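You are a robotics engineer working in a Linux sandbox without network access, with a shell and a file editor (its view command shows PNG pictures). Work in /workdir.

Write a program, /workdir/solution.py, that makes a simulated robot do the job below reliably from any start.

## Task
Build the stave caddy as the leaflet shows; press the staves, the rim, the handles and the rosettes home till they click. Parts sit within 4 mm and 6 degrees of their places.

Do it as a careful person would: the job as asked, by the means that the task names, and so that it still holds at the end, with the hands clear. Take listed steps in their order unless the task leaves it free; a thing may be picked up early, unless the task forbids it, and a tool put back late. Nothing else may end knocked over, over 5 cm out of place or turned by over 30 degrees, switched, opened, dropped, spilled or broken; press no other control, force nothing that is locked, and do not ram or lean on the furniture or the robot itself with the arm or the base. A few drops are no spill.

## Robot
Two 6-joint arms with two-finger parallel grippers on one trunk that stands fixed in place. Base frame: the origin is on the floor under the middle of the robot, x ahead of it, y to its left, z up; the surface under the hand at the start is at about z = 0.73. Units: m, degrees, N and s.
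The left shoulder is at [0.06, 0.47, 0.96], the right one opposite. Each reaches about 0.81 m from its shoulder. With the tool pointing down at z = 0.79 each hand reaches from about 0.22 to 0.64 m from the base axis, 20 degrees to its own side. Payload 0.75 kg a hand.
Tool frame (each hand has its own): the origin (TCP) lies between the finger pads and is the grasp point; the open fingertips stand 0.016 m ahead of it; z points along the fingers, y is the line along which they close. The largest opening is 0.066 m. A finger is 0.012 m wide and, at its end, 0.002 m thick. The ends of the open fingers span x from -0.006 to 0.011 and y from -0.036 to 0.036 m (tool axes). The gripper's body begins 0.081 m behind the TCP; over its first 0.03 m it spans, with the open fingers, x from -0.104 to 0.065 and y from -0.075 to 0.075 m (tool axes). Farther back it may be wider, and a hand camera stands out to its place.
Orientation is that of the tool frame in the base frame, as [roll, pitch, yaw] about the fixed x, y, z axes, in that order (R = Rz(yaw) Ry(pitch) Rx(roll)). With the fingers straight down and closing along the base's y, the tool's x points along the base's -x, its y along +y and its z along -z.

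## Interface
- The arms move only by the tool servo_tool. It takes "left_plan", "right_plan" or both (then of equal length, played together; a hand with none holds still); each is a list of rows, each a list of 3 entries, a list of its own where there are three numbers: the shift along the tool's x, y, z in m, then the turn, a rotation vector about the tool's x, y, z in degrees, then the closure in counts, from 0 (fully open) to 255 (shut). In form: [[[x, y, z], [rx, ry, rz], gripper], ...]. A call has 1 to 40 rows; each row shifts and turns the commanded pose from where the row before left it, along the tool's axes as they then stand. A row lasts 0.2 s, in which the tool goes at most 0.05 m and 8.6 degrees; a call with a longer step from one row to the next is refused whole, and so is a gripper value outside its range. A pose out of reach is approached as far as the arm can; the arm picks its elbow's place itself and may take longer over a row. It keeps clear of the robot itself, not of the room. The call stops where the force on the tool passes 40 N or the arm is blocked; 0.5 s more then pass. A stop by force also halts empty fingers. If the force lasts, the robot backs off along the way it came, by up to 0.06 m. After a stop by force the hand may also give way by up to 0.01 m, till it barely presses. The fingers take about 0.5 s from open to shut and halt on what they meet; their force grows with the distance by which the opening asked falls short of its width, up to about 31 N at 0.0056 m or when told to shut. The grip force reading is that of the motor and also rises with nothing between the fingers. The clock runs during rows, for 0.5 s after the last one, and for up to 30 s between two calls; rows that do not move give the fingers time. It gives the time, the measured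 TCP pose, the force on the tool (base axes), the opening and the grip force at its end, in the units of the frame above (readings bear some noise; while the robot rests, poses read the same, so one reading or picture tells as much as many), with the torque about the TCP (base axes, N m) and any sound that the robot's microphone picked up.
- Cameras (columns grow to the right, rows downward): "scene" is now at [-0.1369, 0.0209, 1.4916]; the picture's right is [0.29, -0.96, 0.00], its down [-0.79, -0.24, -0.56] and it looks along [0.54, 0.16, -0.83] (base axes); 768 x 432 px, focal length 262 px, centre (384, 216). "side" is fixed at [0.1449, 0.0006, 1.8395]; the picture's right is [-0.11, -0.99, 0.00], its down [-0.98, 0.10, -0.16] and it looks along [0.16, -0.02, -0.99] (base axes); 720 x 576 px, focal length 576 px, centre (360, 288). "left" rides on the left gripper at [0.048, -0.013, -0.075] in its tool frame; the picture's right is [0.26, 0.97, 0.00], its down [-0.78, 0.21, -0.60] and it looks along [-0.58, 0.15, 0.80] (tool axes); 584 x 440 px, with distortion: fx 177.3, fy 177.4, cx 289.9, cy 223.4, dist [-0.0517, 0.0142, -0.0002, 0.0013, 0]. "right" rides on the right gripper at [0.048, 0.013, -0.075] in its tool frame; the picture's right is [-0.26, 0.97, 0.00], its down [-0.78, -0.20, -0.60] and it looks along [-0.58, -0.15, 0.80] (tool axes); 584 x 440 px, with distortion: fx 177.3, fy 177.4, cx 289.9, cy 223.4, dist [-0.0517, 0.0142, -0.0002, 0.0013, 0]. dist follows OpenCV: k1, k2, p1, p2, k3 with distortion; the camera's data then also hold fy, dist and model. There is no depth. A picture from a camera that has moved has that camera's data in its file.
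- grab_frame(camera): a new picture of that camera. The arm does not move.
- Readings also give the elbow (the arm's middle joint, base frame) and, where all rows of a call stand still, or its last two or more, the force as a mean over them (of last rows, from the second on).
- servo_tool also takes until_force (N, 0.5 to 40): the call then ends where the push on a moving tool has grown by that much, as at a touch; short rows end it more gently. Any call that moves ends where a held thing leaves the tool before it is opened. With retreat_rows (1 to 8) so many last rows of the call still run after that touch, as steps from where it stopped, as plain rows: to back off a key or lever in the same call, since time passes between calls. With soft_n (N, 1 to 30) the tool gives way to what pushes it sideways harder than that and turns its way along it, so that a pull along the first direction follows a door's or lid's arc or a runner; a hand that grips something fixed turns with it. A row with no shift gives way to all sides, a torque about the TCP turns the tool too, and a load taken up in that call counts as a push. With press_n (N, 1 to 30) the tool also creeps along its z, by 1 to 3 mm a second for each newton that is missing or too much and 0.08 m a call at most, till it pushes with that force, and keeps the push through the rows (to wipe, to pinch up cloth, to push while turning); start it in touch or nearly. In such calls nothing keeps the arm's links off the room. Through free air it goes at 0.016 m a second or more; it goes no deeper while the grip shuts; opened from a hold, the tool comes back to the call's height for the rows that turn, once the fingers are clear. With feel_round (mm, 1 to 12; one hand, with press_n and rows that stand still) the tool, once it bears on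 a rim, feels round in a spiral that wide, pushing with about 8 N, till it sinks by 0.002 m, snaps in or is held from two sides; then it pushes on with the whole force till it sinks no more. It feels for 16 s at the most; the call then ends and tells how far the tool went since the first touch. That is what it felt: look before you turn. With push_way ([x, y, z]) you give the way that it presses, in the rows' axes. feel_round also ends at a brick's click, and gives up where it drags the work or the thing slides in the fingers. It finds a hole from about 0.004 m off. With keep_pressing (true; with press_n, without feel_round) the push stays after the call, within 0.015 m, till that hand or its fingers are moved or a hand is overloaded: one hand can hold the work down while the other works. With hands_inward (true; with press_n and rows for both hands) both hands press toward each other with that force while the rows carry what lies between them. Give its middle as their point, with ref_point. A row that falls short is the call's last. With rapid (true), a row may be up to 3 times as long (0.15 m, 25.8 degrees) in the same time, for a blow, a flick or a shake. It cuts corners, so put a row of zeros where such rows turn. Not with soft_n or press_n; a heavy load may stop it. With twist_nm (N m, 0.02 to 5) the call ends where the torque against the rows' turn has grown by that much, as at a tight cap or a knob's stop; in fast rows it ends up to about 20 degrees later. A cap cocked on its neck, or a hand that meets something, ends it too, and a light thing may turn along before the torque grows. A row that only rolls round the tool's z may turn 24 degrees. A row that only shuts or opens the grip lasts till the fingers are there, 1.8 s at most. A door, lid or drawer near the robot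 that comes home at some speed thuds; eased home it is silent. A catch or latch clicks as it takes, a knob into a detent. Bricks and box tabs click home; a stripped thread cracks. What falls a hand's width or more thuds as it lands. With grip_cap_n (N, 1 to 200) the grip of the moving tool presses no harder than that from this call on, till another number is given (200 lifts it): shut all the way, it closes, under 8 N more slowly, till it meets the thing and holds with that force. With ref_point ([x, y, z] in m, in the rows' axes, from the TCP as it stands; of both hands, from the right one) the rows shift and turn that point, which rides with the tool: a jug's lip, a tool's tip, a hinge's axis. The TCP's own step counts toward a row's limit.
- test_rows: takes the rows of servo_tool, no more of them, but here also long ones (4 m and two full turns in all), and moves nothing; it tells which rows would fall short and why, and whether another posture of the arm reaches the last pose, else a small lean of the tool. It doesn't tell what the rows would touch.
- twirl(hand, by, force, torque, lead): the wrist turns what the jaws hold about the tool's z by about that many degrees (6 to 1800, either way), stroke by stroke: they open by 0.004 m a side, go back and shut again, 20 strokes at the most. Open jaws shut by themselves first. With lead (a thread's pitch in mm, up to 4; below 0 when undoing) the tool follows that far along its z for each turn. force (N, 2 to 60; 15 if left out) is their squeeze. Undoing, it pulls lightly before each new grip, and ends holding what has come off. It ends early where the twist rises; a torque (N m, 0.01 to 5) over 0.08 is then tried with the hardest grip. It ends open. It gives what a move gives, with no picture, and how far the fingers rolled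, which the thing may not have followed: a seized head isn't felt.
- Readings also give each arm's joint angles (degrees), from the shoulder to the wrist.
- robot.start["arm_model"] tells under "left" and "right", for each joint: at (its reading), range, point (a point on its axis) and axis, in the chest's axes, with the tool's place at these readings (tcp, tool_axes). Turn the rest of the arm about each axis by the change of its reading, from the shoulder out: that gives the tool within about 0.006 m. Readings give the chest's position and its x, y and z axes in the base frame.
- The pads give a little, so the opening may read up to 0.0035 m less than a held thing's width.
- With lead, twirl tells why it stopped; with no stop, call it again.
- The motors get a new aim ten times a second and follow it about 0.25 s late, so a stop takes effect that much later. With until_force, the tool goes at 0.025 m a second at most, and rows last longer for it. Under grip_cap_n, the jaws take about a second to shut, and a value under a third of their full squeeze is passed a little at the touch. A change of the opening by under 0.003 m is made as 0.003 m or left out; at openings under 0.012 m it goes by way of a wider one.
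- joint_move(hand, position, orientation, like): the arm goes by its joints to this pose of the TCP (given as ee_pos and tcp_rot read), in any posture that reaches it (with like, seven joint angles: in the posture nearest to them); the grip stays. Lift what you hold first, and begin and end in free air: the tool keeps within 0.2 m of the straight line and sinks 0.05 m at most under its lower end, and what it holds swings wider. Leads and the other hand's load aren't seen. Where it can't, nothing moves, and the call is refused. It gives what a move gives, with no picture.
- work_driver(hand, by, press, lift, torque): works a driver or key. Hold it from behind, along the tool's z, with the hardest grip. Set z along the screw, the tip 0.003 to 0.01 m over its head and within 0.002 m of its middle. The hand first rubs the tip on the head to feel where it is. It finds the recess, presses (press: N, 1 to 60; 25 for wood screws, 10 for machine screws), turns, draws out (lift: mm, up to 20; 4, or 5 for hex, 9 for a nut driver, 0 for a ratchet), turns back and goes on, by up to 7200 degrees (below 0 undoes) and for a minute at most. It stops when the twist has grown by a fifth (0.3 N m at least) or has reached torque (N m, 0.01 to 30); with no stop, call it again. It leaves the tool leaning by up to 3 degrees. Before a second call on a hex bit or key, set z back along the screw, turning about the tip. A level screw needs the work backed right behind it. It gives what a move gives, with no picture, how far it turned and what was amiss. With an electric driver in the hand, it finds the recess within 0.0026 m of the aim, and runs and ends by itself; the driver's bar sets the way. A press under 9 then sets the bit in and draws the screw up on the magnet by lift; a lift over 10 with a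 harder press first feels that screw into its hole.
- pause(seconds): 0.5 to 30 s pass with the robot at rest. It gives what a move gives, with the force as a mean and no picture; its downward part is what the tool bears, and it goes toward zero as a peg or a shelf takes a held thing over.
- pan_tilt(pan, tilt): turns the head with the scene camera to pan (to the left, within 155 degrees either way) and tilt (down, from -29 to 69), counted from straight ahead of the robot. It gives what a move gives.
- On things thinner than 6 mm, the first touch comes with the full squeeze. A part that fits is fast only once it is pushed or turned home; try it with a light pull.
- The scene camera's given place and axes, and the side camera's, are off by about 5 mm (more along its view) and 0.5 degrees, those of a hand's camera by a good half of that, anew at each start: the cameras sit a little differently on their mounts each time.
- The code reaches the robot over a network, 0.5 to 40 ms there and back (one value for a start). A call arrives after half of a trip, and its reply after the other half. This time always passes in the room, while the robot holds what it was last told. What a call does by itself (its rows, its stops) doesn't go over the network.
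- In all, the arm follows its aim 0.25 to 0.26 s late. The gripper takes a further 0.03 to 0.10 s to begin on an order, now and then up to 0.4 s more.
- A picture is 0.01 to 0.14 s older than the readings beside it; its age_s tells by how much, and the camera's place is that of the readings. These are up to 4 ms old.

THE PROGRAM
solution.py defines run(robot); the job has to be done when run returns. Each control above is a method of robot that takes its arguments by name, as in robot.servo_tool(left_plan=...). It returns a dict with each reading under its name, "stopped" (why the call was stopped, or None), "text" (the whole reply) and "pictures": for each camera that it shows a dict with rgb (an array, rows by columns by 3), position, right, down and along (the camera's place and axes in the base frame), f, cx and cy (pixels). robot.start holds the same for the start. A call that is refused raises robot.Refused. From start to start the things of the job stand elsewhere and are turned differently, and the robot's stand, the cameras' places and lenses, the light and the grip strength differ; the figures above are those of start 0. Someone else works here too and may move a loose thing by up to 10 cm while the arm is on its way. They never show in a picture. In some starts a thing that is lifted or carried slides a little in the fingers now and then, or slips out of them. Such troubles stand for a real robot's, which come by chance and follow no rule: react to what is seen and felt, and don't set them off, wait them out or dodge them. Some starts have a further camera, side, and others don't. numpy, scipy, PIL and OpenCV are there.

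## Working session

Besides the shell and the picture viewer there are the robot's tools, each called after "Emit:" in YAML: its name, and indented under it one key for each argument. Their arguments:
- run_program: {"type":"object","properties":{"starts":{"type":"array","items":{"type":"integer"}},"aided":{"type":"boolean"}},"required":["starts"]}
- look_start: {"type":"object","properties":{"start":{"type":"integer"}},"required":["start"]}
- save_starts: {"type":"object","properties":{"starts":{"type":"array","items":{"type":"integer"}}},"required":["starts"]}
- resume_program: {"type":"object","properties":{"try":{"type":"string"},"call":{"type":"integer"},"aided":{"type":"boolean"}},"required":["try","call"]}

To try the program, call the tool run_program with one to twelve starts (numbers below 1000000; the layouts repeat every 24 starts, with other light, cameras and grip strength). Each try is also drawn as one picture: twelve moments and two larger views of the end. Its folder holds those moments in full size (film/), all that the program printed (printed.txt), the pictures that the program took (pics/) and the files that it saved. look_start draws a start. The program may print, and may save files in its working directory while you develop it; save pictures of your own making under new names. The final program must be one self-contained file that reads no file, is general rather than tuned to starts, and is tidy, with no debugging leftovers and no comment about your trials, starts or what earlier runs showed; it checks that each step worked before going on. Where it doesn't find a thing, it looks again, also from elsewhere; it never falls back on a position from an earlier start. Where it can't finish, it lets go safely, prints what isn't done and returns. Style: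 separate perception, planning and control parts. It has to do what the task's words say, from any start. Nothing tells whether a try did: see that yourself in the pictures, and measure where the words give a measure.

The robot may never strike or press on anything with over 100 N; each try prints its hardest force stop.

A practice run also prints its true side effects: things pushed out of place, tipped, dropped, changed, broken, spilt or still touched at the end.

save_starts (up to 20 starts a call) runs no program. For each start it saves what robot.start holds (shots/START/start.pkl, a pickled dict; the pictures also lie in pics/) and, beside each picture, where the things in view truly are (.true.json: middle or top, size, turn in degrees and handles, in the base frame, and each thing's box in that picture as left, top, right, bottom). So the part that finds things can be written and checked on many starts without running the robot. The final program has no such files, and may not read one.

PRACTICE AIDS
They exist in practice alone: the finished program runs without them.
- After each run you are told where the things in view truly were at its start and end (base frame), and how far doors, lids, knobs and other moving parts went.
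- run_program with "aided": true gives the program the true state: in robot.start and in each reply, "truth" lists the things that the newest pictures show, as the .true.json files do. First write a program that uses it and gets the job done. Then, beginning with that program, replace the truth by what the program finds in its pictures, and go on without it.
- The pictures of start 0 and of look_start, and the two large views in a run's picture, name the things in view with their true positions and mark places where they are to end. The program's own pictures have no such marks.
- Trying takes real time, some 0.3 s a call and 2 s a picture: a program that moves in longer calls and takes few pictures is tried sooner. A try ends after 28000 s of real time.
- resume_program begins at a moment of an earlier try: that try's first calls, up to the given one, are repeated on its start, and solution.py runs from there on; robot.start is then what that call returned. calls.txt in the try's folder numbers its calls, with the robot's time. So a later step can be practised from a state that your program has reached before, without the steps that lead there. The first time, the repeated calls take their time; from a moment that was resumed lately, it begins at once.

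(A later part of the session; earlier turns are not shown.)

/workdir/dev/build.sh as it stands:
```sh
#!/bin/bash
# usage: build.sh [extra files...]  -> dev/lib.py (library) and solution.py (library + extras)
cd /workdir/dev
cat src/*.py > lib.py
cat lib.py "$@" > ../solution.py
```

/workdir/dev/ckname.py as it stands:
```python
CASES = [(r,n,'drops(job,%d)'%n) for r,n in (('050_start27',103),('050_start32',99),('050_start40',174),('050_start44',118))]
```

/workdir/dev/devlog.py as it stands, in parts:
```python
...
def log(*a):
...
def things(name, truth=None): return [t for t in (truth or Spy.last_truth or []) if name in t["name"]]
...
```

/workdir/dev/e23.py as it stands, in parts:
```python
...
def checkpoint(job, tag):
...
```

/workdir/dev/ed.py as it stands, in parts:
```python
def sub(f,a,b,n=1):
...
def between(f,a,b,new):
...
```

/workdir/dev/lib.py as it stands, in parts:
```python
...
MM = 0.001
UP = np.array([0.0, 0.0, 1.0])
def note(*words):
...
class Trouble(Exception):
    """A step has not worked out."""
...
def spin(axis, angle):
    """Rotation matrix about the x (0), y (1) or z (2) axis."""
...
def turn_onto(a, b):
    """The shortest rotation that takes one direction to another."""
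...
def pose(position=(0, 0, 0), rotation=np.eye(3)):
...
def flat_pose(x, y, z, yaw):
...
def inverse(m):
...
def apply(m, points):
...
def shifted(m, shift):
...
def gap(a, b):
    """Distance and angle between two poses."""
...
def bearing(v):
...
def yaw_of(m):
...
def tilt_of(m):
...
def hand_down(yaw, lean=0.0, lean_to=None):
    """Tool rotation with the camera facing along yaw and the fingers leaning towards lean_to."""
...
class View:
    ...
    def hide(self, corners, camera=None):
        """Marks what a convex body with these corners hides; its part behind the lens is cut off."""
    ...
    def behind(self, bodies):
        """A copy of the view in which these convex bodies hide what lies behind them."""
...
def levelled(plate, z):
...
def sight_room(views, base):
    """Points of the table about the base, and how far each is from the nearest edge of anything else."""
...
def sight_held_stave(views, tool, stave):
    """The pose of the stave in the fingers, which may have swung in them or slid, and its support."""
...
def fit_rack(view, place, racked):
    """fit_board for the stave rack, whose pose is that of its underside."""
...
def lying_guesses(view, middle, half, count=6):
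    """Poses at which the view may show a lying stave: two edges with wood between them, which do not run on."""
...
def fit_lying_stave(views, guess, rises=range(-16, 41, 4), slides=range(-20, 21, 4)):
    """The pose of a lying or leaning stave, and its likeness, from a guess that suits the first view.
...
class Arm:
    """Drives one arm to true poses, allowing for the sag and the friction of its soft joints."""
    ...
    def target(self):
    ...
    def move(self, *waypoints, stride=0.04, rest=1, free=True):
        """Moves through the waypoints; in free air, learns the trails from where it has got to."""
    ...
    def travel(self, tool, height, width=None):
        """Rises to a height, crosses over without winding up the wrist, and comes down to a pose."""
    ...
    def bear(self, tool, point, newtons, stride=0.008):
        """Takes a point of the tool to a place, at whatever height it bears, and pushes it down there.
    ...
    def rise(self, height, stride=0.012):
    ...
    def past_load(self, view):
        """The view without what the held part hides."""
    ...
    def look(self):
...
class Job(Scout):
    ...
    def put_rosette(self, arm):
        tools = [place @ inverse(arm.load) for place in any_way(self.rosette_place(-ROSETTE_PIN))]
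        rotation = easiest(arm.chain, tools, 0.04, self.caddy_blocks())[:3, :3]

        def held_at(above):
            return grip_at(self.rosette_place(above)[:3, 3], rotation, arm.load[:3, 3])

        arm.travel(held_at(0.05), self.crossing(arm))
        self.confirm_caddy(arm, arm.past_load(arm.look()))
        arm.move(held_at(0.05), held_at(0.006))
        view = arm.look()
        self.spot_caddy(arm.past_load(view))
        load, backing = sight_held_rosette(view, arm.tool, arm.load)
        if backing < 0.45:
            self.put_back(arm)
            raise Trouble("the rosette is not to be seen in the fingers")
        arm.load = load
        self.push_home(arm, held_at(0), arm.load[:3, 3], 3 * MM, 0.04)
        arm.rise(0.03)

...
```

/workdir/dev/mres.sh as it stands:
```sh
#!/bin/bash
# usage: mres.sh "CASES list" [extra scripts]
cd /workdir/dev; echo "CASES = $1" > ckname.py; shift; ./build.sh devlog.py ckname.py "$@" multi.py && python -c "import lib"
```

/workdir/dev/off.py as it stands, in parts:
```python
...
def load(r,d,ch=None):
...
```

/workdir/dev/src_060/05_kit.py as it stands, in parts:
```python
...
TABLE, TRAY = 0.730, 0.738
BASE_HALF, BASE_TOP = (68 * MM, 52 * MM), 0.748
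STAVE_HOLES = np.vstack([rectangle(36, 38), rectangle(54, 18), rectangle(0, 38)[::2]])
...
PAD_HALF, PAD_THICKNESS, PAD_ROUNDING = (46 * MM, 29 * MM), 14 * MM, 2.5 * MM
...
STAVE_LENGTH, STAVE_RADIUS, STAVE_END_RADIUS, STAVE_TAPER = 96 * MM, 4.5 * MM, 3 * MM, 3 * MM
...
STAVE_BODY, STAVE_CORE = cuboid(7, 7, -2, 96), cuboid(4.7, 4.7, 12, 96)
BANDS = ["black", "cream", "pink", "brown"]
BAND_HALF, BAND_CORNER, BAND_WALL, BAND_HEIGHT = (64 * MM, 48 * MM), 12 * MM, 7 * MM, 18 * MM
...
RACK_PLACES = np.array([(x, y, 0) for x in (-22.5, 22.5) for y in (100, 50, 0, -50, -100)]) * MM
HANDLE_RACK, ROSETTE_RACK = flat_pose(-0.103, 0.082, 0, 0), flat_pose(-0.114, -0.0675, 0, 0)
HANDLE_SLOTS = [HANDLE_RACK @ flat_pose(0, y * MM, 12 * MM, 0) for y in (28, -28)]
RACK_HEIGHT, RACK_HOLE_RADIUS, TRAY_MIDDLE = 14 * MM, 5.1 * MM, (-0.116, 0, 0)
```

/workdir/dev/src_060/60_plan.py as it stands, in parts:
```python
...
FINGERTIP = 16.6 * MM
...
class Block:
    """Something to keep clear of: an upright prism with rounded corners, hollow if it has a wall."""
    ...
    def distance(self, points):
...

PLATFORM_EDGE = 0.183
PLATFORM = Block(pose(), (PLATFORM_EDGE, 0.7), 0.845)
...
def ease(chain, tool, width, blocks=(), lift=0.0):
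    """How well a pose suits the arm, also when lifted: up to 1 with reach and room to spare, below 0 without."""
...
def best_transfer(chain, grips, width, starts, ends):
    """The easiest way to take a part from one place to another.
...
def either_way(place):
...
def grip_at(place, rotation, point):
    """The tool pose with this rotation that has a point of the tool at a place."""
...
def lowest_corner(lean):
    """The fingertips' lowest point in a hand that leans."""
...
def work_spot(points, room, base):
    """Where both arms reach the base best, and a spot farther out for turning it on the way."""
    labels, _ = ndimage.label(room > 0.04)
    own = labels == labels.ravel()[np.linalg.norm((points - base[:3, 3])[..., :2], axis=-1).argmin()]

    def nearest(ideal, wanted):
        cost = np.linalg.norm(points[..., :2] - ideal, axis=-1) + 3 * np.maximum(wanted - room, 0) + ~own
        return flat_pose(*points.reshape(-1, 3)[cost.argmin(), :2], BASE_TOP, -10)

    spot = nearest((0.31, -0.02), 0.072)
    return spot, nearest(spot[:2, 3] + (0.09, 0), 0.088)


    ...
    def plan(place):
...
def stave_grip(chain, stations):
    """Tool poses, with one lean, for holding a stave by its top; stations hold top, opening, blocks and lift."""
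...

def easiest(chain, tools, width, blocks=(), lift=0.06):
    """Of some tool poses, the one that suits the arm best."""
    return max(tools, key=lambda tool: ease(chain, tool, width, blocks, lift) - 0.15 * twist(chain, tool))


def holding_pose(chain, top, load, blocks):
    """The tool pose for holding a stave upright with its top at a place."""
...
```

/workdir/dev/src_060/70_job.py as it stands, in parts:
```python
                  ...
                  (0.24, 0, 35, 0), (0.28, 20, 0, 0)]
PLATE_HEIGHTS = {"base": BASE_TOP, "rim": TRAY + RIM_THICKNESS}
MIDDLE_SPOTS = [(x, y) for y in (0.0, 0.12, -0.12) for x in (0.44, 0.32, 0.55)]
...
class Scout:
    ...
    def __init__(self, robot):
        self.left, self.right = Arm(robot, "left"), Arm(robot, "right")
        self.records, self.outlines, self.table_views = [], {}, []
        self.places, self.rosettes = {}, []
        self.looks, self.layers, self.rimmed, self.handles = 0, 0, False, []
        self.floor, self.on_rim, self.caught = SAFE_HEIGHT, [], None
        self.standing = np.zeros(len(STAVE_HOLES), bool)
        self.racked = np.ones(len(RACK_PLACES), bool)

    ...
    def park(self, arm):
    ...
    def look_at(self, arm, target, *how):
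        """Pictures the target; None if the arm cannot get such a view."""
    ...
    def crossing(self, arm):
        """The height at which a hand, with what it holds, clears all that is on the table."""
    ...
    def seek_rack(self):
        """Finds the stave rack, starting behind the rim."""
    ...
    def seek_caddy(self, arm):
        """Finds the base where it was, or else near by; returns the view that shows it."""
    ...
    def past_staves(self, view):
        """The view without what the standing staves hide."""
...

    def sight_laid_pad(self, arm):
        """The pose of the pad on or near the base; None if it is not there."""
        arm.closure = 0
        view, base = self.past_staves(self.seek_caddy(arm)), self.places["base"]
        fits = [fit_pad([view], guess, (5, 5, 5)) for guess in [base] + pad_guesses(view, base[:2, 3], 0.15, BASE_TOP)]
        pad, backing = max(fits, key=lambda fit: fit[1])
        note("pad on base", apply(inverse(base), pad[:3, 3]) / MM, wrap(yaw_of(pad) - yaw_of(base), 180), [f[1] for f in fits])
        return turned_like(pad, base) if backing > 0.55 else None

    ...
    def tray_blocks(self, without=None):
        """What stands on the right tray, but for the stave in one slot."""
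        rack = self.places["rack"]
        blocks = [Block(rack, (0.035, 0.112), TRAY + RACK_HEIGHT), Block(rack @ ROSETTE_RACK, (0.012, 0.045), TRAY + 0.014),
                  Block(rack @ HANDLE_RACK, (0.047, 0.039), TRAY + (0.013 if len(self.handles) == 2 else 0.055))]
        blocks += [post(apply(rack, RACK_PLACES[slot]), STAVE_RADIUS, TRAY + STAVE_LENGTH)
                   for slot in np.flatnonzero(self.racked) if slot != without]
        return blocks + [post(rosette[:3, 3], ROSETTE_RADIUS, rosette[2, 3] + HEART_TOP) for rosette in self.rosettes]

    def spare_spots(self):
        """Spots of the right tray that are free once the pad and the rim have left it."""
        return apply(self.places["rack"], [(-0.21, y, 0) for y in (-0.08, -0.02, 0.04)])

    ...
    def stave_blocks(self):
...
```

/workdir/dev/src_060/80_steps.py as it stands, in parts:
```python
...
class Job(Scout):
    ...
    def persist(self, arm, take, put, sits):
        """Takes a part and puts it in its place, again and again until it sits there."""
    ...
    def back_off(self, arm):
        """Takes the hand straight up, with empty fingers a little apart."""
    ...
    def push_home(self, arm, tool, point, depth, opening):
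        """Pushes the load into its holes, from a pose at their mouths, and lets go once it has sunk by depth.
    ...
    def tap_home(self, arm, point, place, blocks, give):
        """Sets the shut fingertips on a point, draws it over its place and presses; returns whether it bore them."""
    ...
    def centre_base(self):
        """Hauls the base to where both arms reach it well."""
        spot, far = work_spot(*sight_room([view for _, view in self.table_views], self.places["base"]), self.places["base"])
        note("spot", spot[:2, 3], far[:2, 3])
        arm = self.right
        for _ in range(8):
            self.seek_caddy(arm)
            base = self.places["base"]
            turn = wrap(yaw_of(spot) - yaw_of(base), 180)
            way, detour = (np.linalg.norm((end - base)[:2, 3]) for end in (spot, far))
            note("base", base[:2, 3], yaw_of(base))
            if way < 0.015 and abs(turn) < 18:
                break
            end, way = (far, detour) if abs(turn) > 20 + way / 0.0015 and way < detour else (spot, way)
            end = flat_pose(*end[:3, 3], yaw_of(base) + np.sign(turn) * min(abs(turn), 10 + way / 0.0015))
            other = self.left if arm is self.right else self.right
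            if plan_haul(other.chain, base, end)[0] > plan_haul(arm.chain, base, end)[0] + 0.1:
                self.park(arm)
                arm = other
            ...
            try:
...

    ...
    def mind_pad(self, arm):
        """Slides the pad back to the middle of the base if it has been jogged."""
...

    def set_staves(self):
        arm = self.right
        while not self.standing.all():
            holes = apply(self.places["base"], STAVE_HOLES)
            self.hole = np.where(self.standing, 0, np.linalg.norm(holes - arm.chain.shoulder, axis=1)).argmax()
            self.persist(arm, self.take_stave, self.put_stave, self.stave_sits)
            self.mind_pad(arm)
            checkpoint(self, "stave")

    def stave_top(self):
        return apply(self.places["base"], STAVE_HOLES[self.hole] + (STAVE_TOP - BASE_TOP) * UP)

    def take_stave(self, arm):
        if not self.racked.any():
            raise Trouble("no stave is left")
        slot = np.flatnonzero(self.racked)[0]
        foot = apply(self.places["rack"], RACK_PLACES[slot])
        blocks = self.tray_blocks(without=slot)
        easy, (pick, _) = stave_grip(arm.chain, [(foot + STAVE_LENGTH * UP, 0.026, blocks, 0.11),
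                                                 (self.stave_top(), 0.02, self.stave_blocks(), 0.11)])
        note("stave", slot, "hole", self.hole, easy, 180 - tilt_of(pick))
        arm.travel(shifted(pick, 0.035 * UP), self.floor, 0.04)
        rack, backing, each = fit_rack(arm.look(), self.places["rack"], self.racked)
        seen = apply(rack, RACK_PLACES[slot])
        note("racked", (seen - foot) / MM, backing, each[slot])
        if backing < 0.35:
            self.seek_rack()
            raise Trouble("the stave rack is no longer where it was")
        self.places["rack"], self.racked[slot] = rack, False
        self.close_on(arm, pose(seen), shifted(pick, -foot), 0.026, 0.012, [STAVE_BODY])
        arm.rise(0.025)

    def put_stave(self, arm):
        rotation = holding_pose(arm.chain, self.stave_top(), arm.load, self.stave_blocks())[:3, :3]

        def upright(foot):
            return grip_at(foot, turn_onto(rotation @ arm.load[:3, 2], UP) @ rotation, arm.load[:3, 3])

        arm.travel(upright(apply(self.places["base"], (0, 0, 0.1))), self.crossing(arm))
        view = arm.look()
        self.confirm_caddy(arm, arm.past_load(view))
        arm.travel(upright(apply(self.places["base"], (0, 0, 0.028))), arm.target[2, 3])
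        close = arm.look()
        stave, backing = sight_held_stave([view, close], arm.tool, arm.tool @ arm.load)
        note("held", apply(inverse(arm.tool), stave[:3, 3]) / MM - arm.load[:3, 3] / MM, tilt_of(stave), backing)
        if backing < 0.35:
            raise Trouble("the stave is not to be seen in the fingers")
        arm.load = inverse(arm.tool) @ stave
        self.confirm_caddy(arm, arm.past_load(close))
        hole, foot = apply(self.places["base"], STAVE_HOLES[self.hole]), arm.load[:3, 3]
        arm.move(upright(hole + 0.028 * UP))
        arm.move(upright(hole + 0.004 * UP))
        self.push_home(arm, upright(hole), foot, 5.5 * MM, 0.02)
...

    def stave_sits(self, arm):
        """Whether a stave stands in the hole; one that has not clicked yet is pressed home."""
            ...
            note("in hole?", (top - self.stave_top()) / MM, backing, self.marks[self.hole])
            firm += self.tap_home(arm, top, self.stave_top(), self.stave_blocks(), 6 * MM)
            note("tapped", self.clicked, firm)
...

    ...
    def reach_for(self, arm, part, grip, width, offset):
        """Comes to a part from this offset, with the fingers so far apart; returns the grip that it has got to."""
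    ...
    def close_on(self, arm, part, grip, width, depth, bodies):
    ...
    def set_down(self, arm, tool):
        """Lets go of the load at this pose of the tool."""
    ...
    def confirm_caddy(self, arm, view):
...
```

```bash
cd /workdir/dev; cat > /tmp/e.py <<'EOF'
from ed import *
sub('05_kit.py','BANDS = [','''# A lying stave's pose has its origin in the middle and its x along the axis; this turns it into a standing one's.
FROM_FOOT = pose((-STAVE_LENGTH / 2, 0, 0), spin(1, 90))
STAVE_AXIS = np.outer(np.linspace(-0.5, 0.5, 7), (STAVE_LENGTH, 0, 0))
BANDS = [''')
sub('60_plan.py','def easiest(','''def lying_grip(along, lean, yaw=0):
    """A grip across a lying stave, before the fingertips have gone down beside it."""
    return grip_at(np.array([along, 0, 0.5]) * MM, hand_down(yaw, lean), lowest_corner(lean))


def end_grips():
    """Grips of a lying stave's top from beyond it, by which the hand can stand it up."""
    return [(lying_grip(along, lean), (lean + 39) / 80 + (38 - along) / 60) for along in (38, 32) for lean in (-39, -35, -31)]


def cross_grips():
    """Grips anywhere along a lying stave, rather near its middle."""
    return [(lying_grip(along, lean, yaw), abs(lean) / 150 + abs(along) / 300)
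            for along in range(-39, 40, 13) for lean in range(-30, 31, 15) for yaw in (0, 180)]


def stave_beds(chain, spots, blocks):
    """The best few of the poses at which a stave can be laid down on these spots, for taking it by its top."""
    def merit(place):
        room = min(block.distance(apply(place, STAVE_AXIS)).min() for block in blocks)
        return min(room / 0.02, 1) + 0.5 * max(ease(chain, way @ end_grips()[1][0], 0.02, blocks, 0.1) for way in either_way(place))

    return sorted((flat_pose(*spot + STAVE_RADIUS * UP, yaw) for spot in spots for yaw in range(0, 180, 20)), key=merit)[-3:]


def easiest(''')
sub('60_plan.py','''    """Where both arms reach the base best, and a spot farther out for turning it on the way."""''','''    """Where both arms reach the base best, a spot farther out for turning it on the way, and a clearing behind."""''')
sub('60_plan.py','''    return spot, nearest(spot[:2, 3] + (0.09, 0), 0.088)''','''    return spot, nearest(spot[:2, 3] + (0.09, 0), 0.088), levelled(nearest(spot[:2, 3] + (0.17, 0), 0.06), TABLE)[:3, 3]''')
sub('80_steps.py','''        spot, far = work_spot(*sight_room([view for _, view in self.table_views], self.places["base"]), self.places["base"])''',
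'''        points, room = sight_room([view for _, view in self.table_views], self.places["base"])
        spot, far, self.clearing = work_spot(points, room, self.places["base"])''')
sub('70_job.py','''PLATE_HEIGHTS''','''ALL_ROUND = [(0, 0, 0), (-20, 8, -24), (20, 8, 24), (0, 30, 0)]
PLATE_HEIGHTS''')
sub('70_job.py','''        self.places, self.rosettes = {}, []''','''        self.places, self.rosettes, self.mistaken = {}, [], []''')
sub('70_job.py','''    def sight_laid_pad(''','''    def past_upright(self, view):
        """The view without what the standing and the racked staves hide."""
        return self.past_staves(view).behind([apply(self.places["rack"], STAVE_CORE + foot) for foot in RACK_PLACES[self.racked]])

    def all_round(self, arm, target, distance):
        """Views of a target from several sides, for finding a fallen stave."""
        arm.closure = 0
        views = (self.look_at(arm, target, distance, *how) for how in ALL_ROUND)
        return [self.past_upright(view) for view in views if view is not None]

    def seek_stave(self):
        """Finds a fallen stave, along the way from the rack to the base and then all about."""
        base, rack = self.places["base"][:2, 3], self.places["rack"][:2, 3]
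        spots = [self.places["stave"][:2, 3]] if "stave" in self.places else []
        spots += [base, (base + rack) / 2, base + (0, 0.12), base + (0.15, 0), rack, rack - (0.2, 0.05), rack + (0.12, 0)]
        for spot in spots:
            views = self.all_round(self.right, (*spot, TRAY), 0.26)
            fits = [fit_lying_stave(views[k:] + views[:k], guess) for k in range(len(views)) for guess in lying_guesses(views[k], spot, 0.18, 4)]
            for stave, likeness in sorted(fits, key=lambda fit: -fit[1]):
                if likeness > 0.3 and all(np.linalg.norm((stave - other)[:2, 3]) > 0.012 for other in self.mistaken):
                    close = self.all_round(self.right, stave[:3, 3], 0.17)
                    seen, again = fit_lying_stave(close or views, stave, range(-8, 9, 4))
                    note("lying?", stave[:3, 3] / MM, likeness, seen[:3, 3] / MM, yaw_of(seen), tilt_of(seen), again, len(close))
                    if again > 0.38:
                        return seen
                    self.mistaken.append(stave)
        self.mistaken, self.racked[self.slot] = [], True
        raise Trouble("the stave that has left the rack is not to be seen")

    def sight_laid_pad(''')
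sub('70_job.py','''        blocks = [Block(rack, (0.035, 0.112), TRAY + RACK_HEIGHT), Block(rack @ ROSETTE_RACK, (0.012, 0.045), TRAY + 0.014),
                  Block(rack @ HANDLE_RACK, (0.047, 0.039), TRAY + (0.013 if len(self.handles) == 2 else 0.055))]
''','''        blocks = [Block(rack, (0.035, 0.112), TRAY + RACK_HEIGHT), Block(rack @ ROSETTE_RACK, (0.012, 0.045), TRAY + 0.014),
                  Block(rack @ HANDLE_RACK, (0.047, 0.039), TRAY + 0.013)]
        blocks += [Block(rack @ slot, (0.046, 0.007), TRAY + 0.055) for slot in HANDLE_SLOTS if len(self.handles) < 2]
''')
sub('70_job.py','''    def spare_spots(self):''','''    def low_blocks(self):
        """All that is known to stand about while the staves are set."""
        base, rim = self.places["base"], self.places["rim"]
        return self.tray_blocks() + self.stave_blocks() + [Block(rim, BASE_HALF, rim[2, 3]), Block(base, BASE_HALF, BASE_TOP),
                                                           Block(base, PAD_HALF, BASE_TOP + PAD_THICKNESS)]

    def spare_spots(self):''')
sub('60_plan.py','''PLATFORM_EDGE = ''','''def surroundings(place):
    """Things as high as a band, which may lie anywhere at some distance from a place."""
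    return Block(levelled(place, 0), (1, 1), TRAY + BAND_HEIGHT, 1, 0.9)


PLATFORM_EDGE = ''')
between('80_steps.py','    def set_staves(self):','    def stave_top(self):','''    def set_staves(self):
        for self.slot in np.flatnonzero(self.racked):
            self.hole = self.free_holes()[-1]
            self.persist(self.right, self.take_stave, self.put_stave, self.stave_sits)
            self.racked[self.slot] = False
            self.mind_pad(self.right)
            checkpoint(self, "stave")

    def free_holes(self):
        """The base's empty holes, beginning with the one nearest to the right shoulder."""
        distances = np.linalg.norm(apply(self.places["base"], STAVE_HOLES) - self.right.chain.shoulder, axis=1)
        return [hole for hole in distances.argsort() if not self.standing[hole]]

''')
between('80_steps.py','    def take_stave(self, arm):','    def stave_sits(self, arm):','''    def take_stave(self, arm):
        """Takes the next stave from the rack, to which it may yet slip back, or from where it has fallen."""
        if not self.racked[self.slot]:
            return self.gather_stave(arm)
        foot = apply(self.places["rack"], RACK_PLACES[self.slot])
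        easy, (pick, _) = stave_grip(arm.chain, [(foot + STAVE_LENGTH * UP, 0.026, self.tray_blocks(without=self.slot), 0.11),
                                                 (self.stave_top(), 0.02, self.stave_blocks(), 0.11)])
        note("stave", self.slot, "hole", self.hole, easy, 180 - tilt_of(pick))
        arm.travel(shifted(pick, 0.035 * UP), self.floor, 0.04)
        view = arm.look()
        rack, backing, each = fit_rack(view, self.places["rack"], self.racked)
        seen = apply(rack, RACK_PLACES[self.slot])
        note("racked", (seen - foot) / MM, backing, each[self.slot])
        if backing < 0.35:
            self.seek_rack()
            raise Trouble("the stave rack is no longer where it was")
        self.places["rack"], self.racked[self.slot] = rack, False
        if self.tries and fit_rack(view, rack, self.racked)[2][self.slot] > 0.88:
            return self.gather_stave(arm)
        self.close_on(arm, pose(seen), shifted(pick, -foot), 0.026, 0.012, [STAVE_BODY])
        self.racked[self.slot] = True
        arm.rise(0.025)

    def gather_stave(self, arm):
        """Takes a fallen stave by its top; one on the base, or one that is hard to get at, is laid down elsewhere instead."""
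        stave = self.seek_stave()
        on_base = Block(self.places["base"], BASE_HALF, 1).distance(apply(stave, STAVE_AXIS)).min() < 0
        if not on_base:
            self.mind_pad(arm)
        self.hole = self.free_holes()[0]
        foot, blocks = self.stave_top() - STAVE_LENGTH * UP, self.low_blocks() + [surroundings(stave)]
        ends = [flat_pose(*foot, bearing(foot - arm.chain.shoulder) + turn) @ inverse(FROM_FOOT) for turn in range(-60, 61, 10)]
        easy, grip, stave, _ = best_transfer(arm.chain, end_grips(), 0.02, (either_way(stave), blocks, 0.1), (ends, self.stave_blocks(), 0.11))
        note("gather", on_base, easy, 180 - tilt_of(grip), self.hole)
        if on_base or easy < 0:
            self.move_stave(stave, blocks)
            raise Trouble("the stave had to be laid elsewhere")
        self.pick_stave(arm, stave, grip)

    def move_stave(self, stave, blocks):
        """Lays a stave on the right tray or, if the left hand gets at it better, in the clearing behind the base."""
        plans = []
        for arm, spots, price in (self.right, self.spare_spots(), 0), (self.left, [self.clearing], 0.3):
            beds = [way for bed in stave_beds(self.right.chain, spots, self.low_blocks()) for way in either_way(bed)]
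            easy, grip, _, bed = best_transfer(arm.chain, cross_grips(), 0.018, ([stave], blocks, 0.1), (beds, self.low_blocks(), 0.06))
            note("move stave", arm.name, easy, grip[:3, 3] / MM, 180 - tilt_of(grip), bed[:3, 3] / MM, yaw_of(bed))
            plans.append((min(easy, 0.5) - price, arm, grip, bed))
        _, arm, grip, bed = max(plans, key=lambda plan: plan[0])
        if arm is self.left:
            self.park(self.right)
        try:
            self.pick_stave(arm, stave, grip)
            self.set_down(arm, bed @ FROM_FOOT @ inverse(arm.load))
            self.places["stave"] = bed
        finally:
            self.back_off(arm)
            self.park(self.left)

    def pick_stave(self, arm, stave, grip):
        """Takes a lying stave. If the fingers shut over it, it may lie against an edge, and is scraped towards the base."""
        self.places["stave"] = stave
        arm.travel(shifted(stave @ grip, 0.025 * UP), self.floor, 0.04)
        seen, likeness = fit_lying_stave([self.past_upright(arm.look())], stave, [0], range(-8, 9, 2))
        note("lying again", apply(inverse(stave), seen[:3, 3]) / MM, gap(seen, stave)[1], likeness)
        if likeness < 0.25:
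            self.mistaken.append(stave)
            raise Trouble("the stave is no longer where it was")
        self.reach_for(arm, seen, grip, 0.018, 0.012 * UP)
        arm.move(shifted(seen @ grip, -7 * MM * UP), stride=0.003, free=False)
        arm.load, arm.load_bodies = inverse(arm.tool) @ seen @ FROM_FOOT, [STAVE_BODY]
        arm.grip(0)
        note("picked", arm.width, (arm.tool - seen @ grip)[:3, 3] / MM, arm.force)
        if not arm.holds:
            tool = arm.tool
            inward = tool[:3, 1] * np.sign(tool[:3, 1] @ (self.places["base"] - tool)[:3, 3])
            for way in (-7, 5, 14):
                arm.bear(shifted(tool, way * MM * inward), FINGERTIP * UP, 4)
            raise Trouble("the stave is not in the fingers")
        if arm.width > 0.012:
            self.mistaken.append(stave)
            arm.grip(0.03)
            raise Trouble("that was no stave")
        arm.rise(0.04)

    def put_stave(self, arm):
        """Sights the stave and the base together, then pushes it in; a hand that leans far sees the base only from over the hole."""
        rotation = holding_pose(arm.chain, self.stave_top(), arm.load, self.stave_blocks())[:3, :3]
        leaning = rotation[2, 2] > -0.67

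        def upright(foot):
            return grip_at(foot, turn_onto(rotation @ arm.load[:3, 2], UP) @ rotation, arm.load[:3, 3])

        def sight(view, close):
            stave, backing = sight_held_stave([view, close], arm.tool, arm.tool @ arm.load)
            note("held", apply(inverse(arm.tool), stave[:3, 3]) / MM - arm.load[:3, 3] / MM, tilt_of(stave), backing)
            if backing < 0.35:
                raise Trouble("the stave is not to be seen in the fingers")
            arm.load = inverse(arm.tool) @ stave

        if leaning:
            view = self.seek_caddy(arm)
            arm.travel(upright(self.stave_top() + 0.016 * UP), self.crossing(arm))
            sight(view, arm.look())
            arm.move(upright(self.stave_top() + 0.016 * UP), upright(self.stave_top() - 0.072 * UP))
        else:
            arm.travel(upright(apply(self.places["base"], (0, 0, 0.1))), self.crossing(arm))
            view = arm.look()
            self.confirm_caddy(arm, arm.past_load(view))
            arm.travel(upright(apply(self.places["base"], (0, 0, 0.028))), arm.target[2, 3])
        close = arm.look()
        sight(view, close)
        self.confirm_caddy(arm, arm.past_load(close))
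        hole, foot = apply(self.places["base"], STAVE_HOLES[self.hole]), arm.load[:3, 3]
        arm.move(upright(hole + 0.028 * UP))
        arm.move(upright(hole + 0.004 * UP))
        self.push_home(arm, upright(hole), foot, 5.5 * MM, 0.02)
        arm.rise(0.035)

''')
sub('80_steps.py','''            firm += self.tap_home(''','''            if backing < 0.45:
                return False
            firm += self.tap_home(''')
EOF
./py /tmp/e.py; ./build.sh; cat multi.py; cat x3.py; cat ../runs/058*/log.txt | grep -n "DROPPING\|checkpoint\|view" | cut -c1-250 | head -40
```

```text
def pick_case(robot):
    best = None
    for run_, n, what in CASES:
        path = '/workdir/runs/%s/ck_%d.pkl' % (run_, n)
        job = restore(robot, path)
        r = max((job.left.reply, job.right.reply), key=lambda r: r["time_s"])
        d = sum(np.linalg.norm(np.subtract(r[k], robot.start[k])) for k in ("left_ee_pos", "right_ee_pos")) * 1000 + abs(r["time_s"] - robot.start["time_s"]) / 20
        if best is None or d < best[0]: best = (d, path, what)
    log("case", *best)
    return restore(robot, best[1]), best[2]
@guarded
def run(robot):
    job, what = pick_case(robot)
    exec(what, globals(), dict(job=job, robot=robot))
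def watch(job):
    s0 = Arm.send
    def send(self, aims, *a, **k):
        s0(self, aims, *a, **k)
        if self.holds and self.tool[1, 3] > -0.12:
            self.look(); p, b = things("pad"), things("base")
            st = [t for t in things("stave") if t["centre"][1] > -0.12]
            log("W foot", apply(inverse(job.places["base"]), self.at(self.load[:3, 3])) / MM, "pad", p and (p[0]["centre"], p[0]["yaw"], p[0]["tilt"]), "base", b and (b[0]["centre"], b[0]["yaw"], b[0]["tilt"]), [(t["centre"], t["tilt"]) for t in st[:1]])
    Arm.send = send
def one_stave(job):
    arm = job.right
    holes = apply(job.places["base"], STAVE_HOLES)
    job.hole = np.where(job.standing, 0, np.linalg.norm(holes - arm.chain.shoulder, axis=1)).argmax()
    job.persist(arm, job.take_stave, job.put_stave, job.stave_sits)
8:[114] DROPPING at [0.33 0.01 0.87]
12:[123] view [([0.297, -0.032, 0.758], -8.0, 111)]
13:[125] view [([0.297, -0.032, 0.758], -8.0, 111)]
14:[125] checkpoint dropped
30:[158] DROPPING at [0.33 0.01 0.96]
35:[167] view [([0.295, -0.035, 0.758], -6.0, 110), ([0.329, 0.03, 0.766], -137.0, 90)]
36:[169] view [([0.295, -0.035, 0.758], -6.0, 110), ([0.329, 0.03, 0.766], -137.0, 90)]
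37:[169] checkpoint dropped
42:[175] DROPPING at [ 0.45 -0.21  0.96]
47:[184] view [([0.295, -0.035, 0.758], -6.0, 110), ([0.329, 0.03, 0.766], -137.0, 90), ([0.414, -0.253, 0.753], -88.0, 76)]
48:[186] view [([0.295, -0.035, 0.758], -6.0, 110), ([0.329, 0.03, 0.766], -137.0, 90), ([0.414, -0.253, 0.753], -88.0, 76)]
49:[186] checkpoint dropped
76:[240] DROPPING at [ 0.38 -0.03  0.96]
81:[249] view [([0.295, -0.035, 0.758], -8.0, 110), ([0.33, 0.029, 0.766], -135.0, 90), ([0.414, -0.253, 0.753], -88.0, 76), ([0.349, -0.003, 0.766], 47.0, 90)]
82:[251] view [([0.295, -0.035, 0.758], -8.0, 110), ([0.33, 0.029, 0.766], -135.0, 90), ([0.414, -0.253, 0.753], -88.0, 76), ([0.349, -0.003, 0.766], 47.0, 90)]
83:[251] checkpoint dropped
138:[384] DROPPING at [0.33 0.   0.87]
142:[393] view [([0.318, -0.064, 0.747], 90.0, 96), ([0.33, 0.032, 0.753], -104.0, 90), ([0.414, -0.253, 0.753], -88.0, 76), ([0.344, -0.016, 0.766], 52.0, 90), ([0.284, -0.044, 0.735], 81.0, 90)]
143:[395] view [([0.318, -0.064, 0.747], 90.0, 96), ([0.33, 0.032, 0.753], -104.0, 90), ([0.414, -0.253, 0.753], -88.0, 76), ([0.344, -0.016, 0.766], 52.0, 90), ([0.284, -0.044, 0.735], 81.0, 90)]
144:[395] checkpoint dropped
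149:[403] DROPPING at [ 0.44 -0.18  0.95]
154:[412] view [([0.318, -0.064, 0.747], 90.0, 96), ([0.33, 0.032, 0.753], -104.0, 90), ([0.415, -0.255, 0.753], -91.0, 76), ([0.344, -0.016, 0.766], 52.0, 90), ([0.284, -0.044, 0.735], 81.0, 90), ([0.39, -0.233, 0.742], 69.0, 90)]
155:[414] view [([0.318, -0.064, 0.747], 90.0, 96), ([0.33, 0.032, 0.753], -104.0, 90), ([0.415, -0.255, 0.753], -91.0, 76), ([0.344, -0.016, 0.766], 52.0, 90), ([0.284, -0.044, 0.735], 81.0, 90), ([0.39, -0.233, 0.742], 69.0, 90)]
156:[414] checkpoint dropped
157:[416] view [([0.318, -0.064, 0.747], 90.0, 96), ([0.33, 0.032, 0.753], -104.0, 90), ([0.415, -0.255, 0.753], -91.0, 76), ([0.344, -0.016, 0.766], 52.0, 90), ([0.284, -0.044, 0.735], 81.0, 90), ([0.39, -0.233, 0.742], 69.0, 90)]
158:[418] view [([0.318, -0.064, 0.747], 90.0, 96), ([0.33, 0.032, 0.753], -104.0, 90), ([0.415, -0.255, 0.753], -91.0, 76), ([0.344, -0.016, 0.766], 52.0, 90), ([0.284, -0.044, 0.735], 81.0, 90), ([0.39, -0.233, 0.742], 69.0, 90)]
159:[420] view [([0.318, -0.064, 0.747], 90.0, 96), ([0.33, 0.032, 0.753], -104.0, 90), ([0.415, -0.255, 0.753], -91.0, 76), ([0.344, -0.016, 0.766], 52.0, 90), ([0.284, -0.044, 0.735], 81.0, 90), ([0.39, -0.233, 0.742], 69.0, 90)]
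160:[422] view [([0.318, -0.064, 0.747], 90.0, 96), ([0.33, 0.032, 0.753], -104.0, 90), ([0.415, -0.255, 0.753], -91.0, 76), ([0.344, -0.016, 0.766], 52.0, 90), ([0.284, -0.044, 0.735], 81.0, 90), ([0.39, -0.233, 0.742], 69.0, 90)]
161:[424] view [([0.318, -0.064, 0.747], 90.0, 96), ([0.33, 0.032, 0.753], -104.0, 90), ([0.415, -0.255, 0.753], -91.0, 76), ([0.344, -0.016, 0.766], 52.0, 90), ([0.284, -0.044, 0.735], 81.0, 90), ([0.39, -0.233, 0.742], 69.0, 90)]
162:[426] view [([0.318, -0.064, 0.747], 90.0, 96), ([0.33, 0.032, 0.753], -104.0, 90), ([0.415, -0.255, 0.753], -91.0, 76), ([0.344, -0.016, 0.766], 52.0, 90), ([0.284, -0.044, 0.735], 81.0, 90), ([0.39, -0.233, 0.742], 69.0, 90)]
163:[428] view [([0.318, -0.064, 0.747], 90.0, 96), ([0.33, 0.032, 0.753], -104.0, 90), ([0.415, -0.255, 0.753], -91.0, 76), ([0.344, -0.016, 0.766], 52.0, 90), ([0.284, -0.044, 0.735], 81.0, 90), ([0.39, -0.233, 0.742], 69.0, 90)]
164:[430] view [([0.318, -0.064, 0.747], 90.0, 96), ([0.33, 0.032, 0.753], -104.0, 90), ([0.415, -0.255, 0.753], -91.0, 76), ([0.344, -0.016, 0.766], 52.0, 90), ([0.284, -0.044, 0.735], 81.0, 90), ([0.39, -0.233, 0.742], 69.0, 90)]
165:[432] view [([0.318, -0.064, 0.747], 90.0, 96), ([0.33, 0.032, 0.753], -104.0, 90), ([0.415, -0.255, 0.753], -91.0, 76), ([0.344, -0.016, 0.766], 52.0, 90), ([0.284, -0.044, 0.735], 81.0, 90), ([0.39, -0.233, 0.742], 69.0, 90)]
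166:[434] view [([0.318, -0.064, 0.747], 90.0, 96), ([0.33, 0.032, 0.753], -104.0, 90), ([0.415, -0.255, 0.753], -91.0, 76), ([0.344, -0.016, 0.766], 52.0, 90), ([0.284, -0.044, 0.735], 81.0, 90), ([0.39, -0.233, 0.742], 69.0, 90)]
167:[436] view [([0.318, -0.064, 0.747], 90.0, 96), ([0.33, 0.032, 0.753], -104.0, 90), ([0.415, -0.255, 0.753], -91.0, 76), ([0.344, -0.016, 0.766], 52.0, 90), ([0.284, -0.044, 0.735], 81.0, 90), ([0.39, -0.233, 0.742], 69.0, 90)]
169:[441] view [([0.318, -0.064, 0.747], 90.0, 96), ([0.33, 0.032, 0.753], -104.0, 90), ([0.415, -0.255, 0.753], -91.0, 76), ([0.344, -0.016, 0.766], 52.0, 90), ([0.284, -0.044, 0.735], 81.0, 90), ([0.39, -0.233, 0.742], 69.0, 90)]
170:[443] view [([0.318, -0.064, 0.747], 90.0, 96), ([0.33, 0.032, 0.753], -104.0, 90), ([0.415, -0.255, 0.753], -91.0, 76), ([0.344, -0.016, 0.766], 52.0, 90), ([0.284, -0.044, 0.735], 81.0, 90), ([0.39, -0.233, 0.742], 69.0, 90)]
171:[445] view [([0.318, -0.064, 0.747], 90.0, 96), ([0.33, 0.032, 0.753], -104.0, 90), ([0.415, -0.255, 0.753], -91.0, 76), ([0.344, -0.016, 0.766], 52.0, 90), ([0.284, -0.044, 0.735], 81.0, 90), ([0.39, -0.233, 0.742], 69.0, 90)]
172:[447] view [([0.318, -0.064, 0.747], 90.0, 96), ([0.33, 0.032, 0.753], -104.0, 90), ([0.415, -0.255, 0.753], -91.0, 76), ([0.344, -0.016, 0.766], 52.0, 90), ([0.284, -0.044, 0.735], 81.0, 90), ([0.39, -0.233, 0.742], 69.0, 90)]
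```

```bash
cd /workdir/dev; cat > x7.py <<'EOF'

DROP = [None]
_rows_to = Arm.rows_to
def rows_to(self, aim, eased):
    rows = _rows_to(self, aim, eased)
    if DROP[0] is not None and self.closure == 255:
        for row in rows:
            DROP[0] -= 1
            if DROP[0] < 0: row[2] = 190
        if DROP[0] < 0:
            log("DROPPING at", self.command[:3, 3]); DROP[0] = None; self.closure = 190
    return rows
Arm.rows_to = rows_to
def lying(): return [(t["centre"], t["yaw"], t["tilt"]) for t in things("stave") if t["centre"][2] < 0.78 or t["tilt"] > 5]
_seek = Job.seek_stave
def seek_stave(self):
    checkpoint(self, "seek")
    try: return _seek(self)
    finally:
        b = things("base"); log("TRUTH lying", lying(), "offset", b and self.places["base"][:2, 3] - b[0]["centre"][:2])
Job.seek_stave = seek_stave
def lost(job):
    job.__dict__.setdefault("clearing", np.array([*job.places["base"][:2, 3] + (0.17, 0), TABLE]))
    job.slot = np.flatnonzero(~job.racked)[-1]; job.hole = job.free_holes()[-1]
    job.persist(job.right, job.take_stave, job.put_stave, job.stave_sits); job.mind_pad(job.right)
def inject(job, seed, slots):
    rng = np.random.default_rng(seed); done = set(); _put = Job.put_stave; _push = Job.push_home
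    def put_stave(self, arm):
        if self.slot in slots and self.slot not in done:
            done.add(self.slot); DROP[0] = int(rng.integers(2, 26))
        try: _put(self, arm)
        finally: DROP[0] = None
    Job.put_stave = put_stave
EOF
grep -n "checkpoint\|TROUBLE" ../runs/043_start0/log.txt | head; ./mres.sh "[('043_start0',97,'lost(job)'),('058_start'+'$(ls ../runs | grep ^058 | sed 's/.*start//')',125,'lost(job)')]" x7.py; ls ../runs | tail -4
```

```text
9:[63] checkpoint centred
16:[84] checkpoint pad
22:[94] TROUBLE the right arm was stopped: stopped in row 8 (right hand): the held thing left the tool; the commanded pose is now the measured one
23:[97] checkpoint trouble
34:[124] checkpoint stave
44:[150] checkpoint stave
58:[192] checkpoint stave
72:[232] checkpoint stave
82:[254] checkpoint stave
92:[278] checkpoint stave
057_start46
058_start27
059_start32
060_start44
```

Emit:
resume_program:
  try: "043_start0"
  call: 97
  aided: true

```text
start 0: the program ran to its end; ended at 2062 s after 1073 calls; force stops 0; side effects: none; picture: runs/061_start0/film.png
truly, at the start (base frame, m): drilled caddy base middle [0.343, 0.019, 0.739], turned -5.0 degrees; lining pad middle [0.28, -0.36, 0.745], turned -90.0 degrees; plaited band middle [0.466, 0.233, 0.747], turned -86.0 degrees; plaited band middle [0.296, 0.382, 0.747], turned -86.0 degrees; plaited band middle [0.456, 0.393, 0.747], turned -86.0 degrees; plaited band middle [0.307, 0.223, 0.747], turned -86.0 degrees; wooden stave middle [0.475, -0.175, 0.786], turned -90.0 degrees; wooden stave middle [0.475, -0.225, 0.786], turned -90.0 degrees; wooden stave middle [0.475, -0.275, 0.786], turned -90.0 degrees; wooden stave middle [0.475, -0.325, 0.786], turned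 -90.0 degrees; wooden stave middle [0.475, -0.375, 0.786], turned -90.0 degrees; wooden stave middle [0.52, -0.175, 0.786], turned -90.0 degrees; wooden stave middle [0.52, -0.225, 0.786], turned -90.0 degrees; wooden stave middle [0.52, -0.275, 0.786], turned -90.0 degrees; wooden stave middle [0.52, -0.325, 0.786], turned -90.0 degrees; wooden stave middle [0.52, -0.375, 0.786], turned -90.0 degrees
truly, at the end (base frame, m): drilled caddy base middle [0.305, -0.019, 0.739], turned -13.0 degrees; lining pad middle [0.293, -0.022, 0.755], turned 172.0 degrees; plaited band middle [0.522, -0.019, 0.739], turned -176.0 degrees; plaited band middle [0.297, 0.376, 0.747], turned -86.0 degrees; plaited band middle [0.457, 0.388, 0.747], turned -86.0 degrees; plaited band middle [0.414, -0.031, 0.757], turned 7.0 degrees; wooden stave middle [0.247, 0.111, 0.735], turned -60.0 degrees; wooden stave middle [0.475, -0.225, 0.786], turned -90.0 degrees; wooden stave middle [0.475, -0.275, 0.786], turned -90.0 degrees; wooden stave middle [0.475, -0.325, 0.786], turned -90.0 degrees; wooden stave middle [0.475, -0.375, 0.786], turned -90.0 degrees; wooden stave middle [0.52, -0.175, 0.786], turned -90.0 degrees; wooden stave middle [0.52, -0.225, 0.786], turned -90.0 degrees; wooden stave middle [0.52, -0.275, 0.786], turned -90.0 degrees; wooden stave middle [0.52, -0.325, 0.786], turned -90.0 degrees; wooden stave middle [0.52, -0.375, 0.786], turned -90.0 degrees
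e 2302, in persist
    raise Trouble("it does not come to sit right")
<run_path>.Trouble: it does not come to sit right
```

Emit:
resume_program:
  try: "058_start27"
  call: 125
  aided: true

```text
start 27: the program ran to its end; ended at 1969 s after 1073 calls; force stops 0; side effects: none; picture: runs/062_start27/film.png
truly, at the start (base frame, m): drilled caddy base middle [0.406, 0.079, 0.739], turned 166.0 degrees; lining pad middle [0.273, -0.352, 0.745], turned -129.0 degrees; plaited band middle [0.449, 0.246, 0.747], turned -78.0 degrees; plaited band middle [0.291, 0.429, 0.747], turned -84.0 degrees; plaited band middle [0.524, 0.453, 0.747], turned -90.0 degrees; plaited band middle [0.307, 0.27, 0.747], turned -84.0 degrees; wooden stave middle [0.482, -0.12, 0.786], turned -91.0 degrees; wooden stave middle [0.48, -0.17, 0.786], turned -91.0 degrees; wooden stave middle [0.479, -0.22, 0.786], turned -91.0 degrees; wooden stave middle [0.478, -0.27, 0.786], turned -91.0 degrees; wooden stave middle [0.477, -0.32, 0.786], turned -91.0 degrees; wooden stave middle [0.527, -0.122, 0.786], turned -91.0 degrees; wooden stave middle [0.525, -0.172, 0.786], turned -91.0 degrees; wooden stave middle [0.524, -0.221, 0.786], turned -91.0 degrees; wooden stave middle [0.523, -0.271, 0.786], turned -91.0 degrees; wooden stave middle [0.522, -0.321, 0.786], turned -91.0 degrees
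truly, at the end (base frame, m): drilled caddy base middle [0.324, 0.013, 0.739], turned 164.0 degrees; lining pad middle [0.325, 0.013, 0.755], turned 165.0 degrees; plaited band middle [0.449, 0.245, 0.747], turned -78.0 degrees; plaited band middle [0.291, 0.428, 0.747], turned -84.0 degrees; plaited band middle [0.524, 0.451, 0.747], turned -90.0 degrees; plaited band middle [0.447, 0.01, 0.748], turned 1.0 degrees; wooden stave middle [0.375, 0.043, 0.769], turned -112.0 degrees; wooden stave middle [0.48, -0.171, 0.786], turned -91.0 degrees; wooden stave middle [0.479, -0.221, 0.786], turned -91.0 degrees; wooden stave middle [0.478, -0.271, 0.786], turned -91.0 degrees; wooden stave middle [0.477, -0.321, 0.786], turned -91.0 degrees; wooden stave middle [0.526, -0.122, 0.786], turned -91.0 degrees; wooden stave middle [0.525, -0.172, 0.786], turned -91.0 degrees; wooden stave middle [0.524, -0.222, 0.786], turned -91.0 degrees; wooden stave middle [0.523, -0.272, 0.786], turned -91.0 degrees; wooden stave middle [0.522, -0.322, 0.786], turned -91.0 degrees
e 2302, in persist
    raise Trouble("it does not come to sit right")
<run_path>.Trouble: it does not come to sit right
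```

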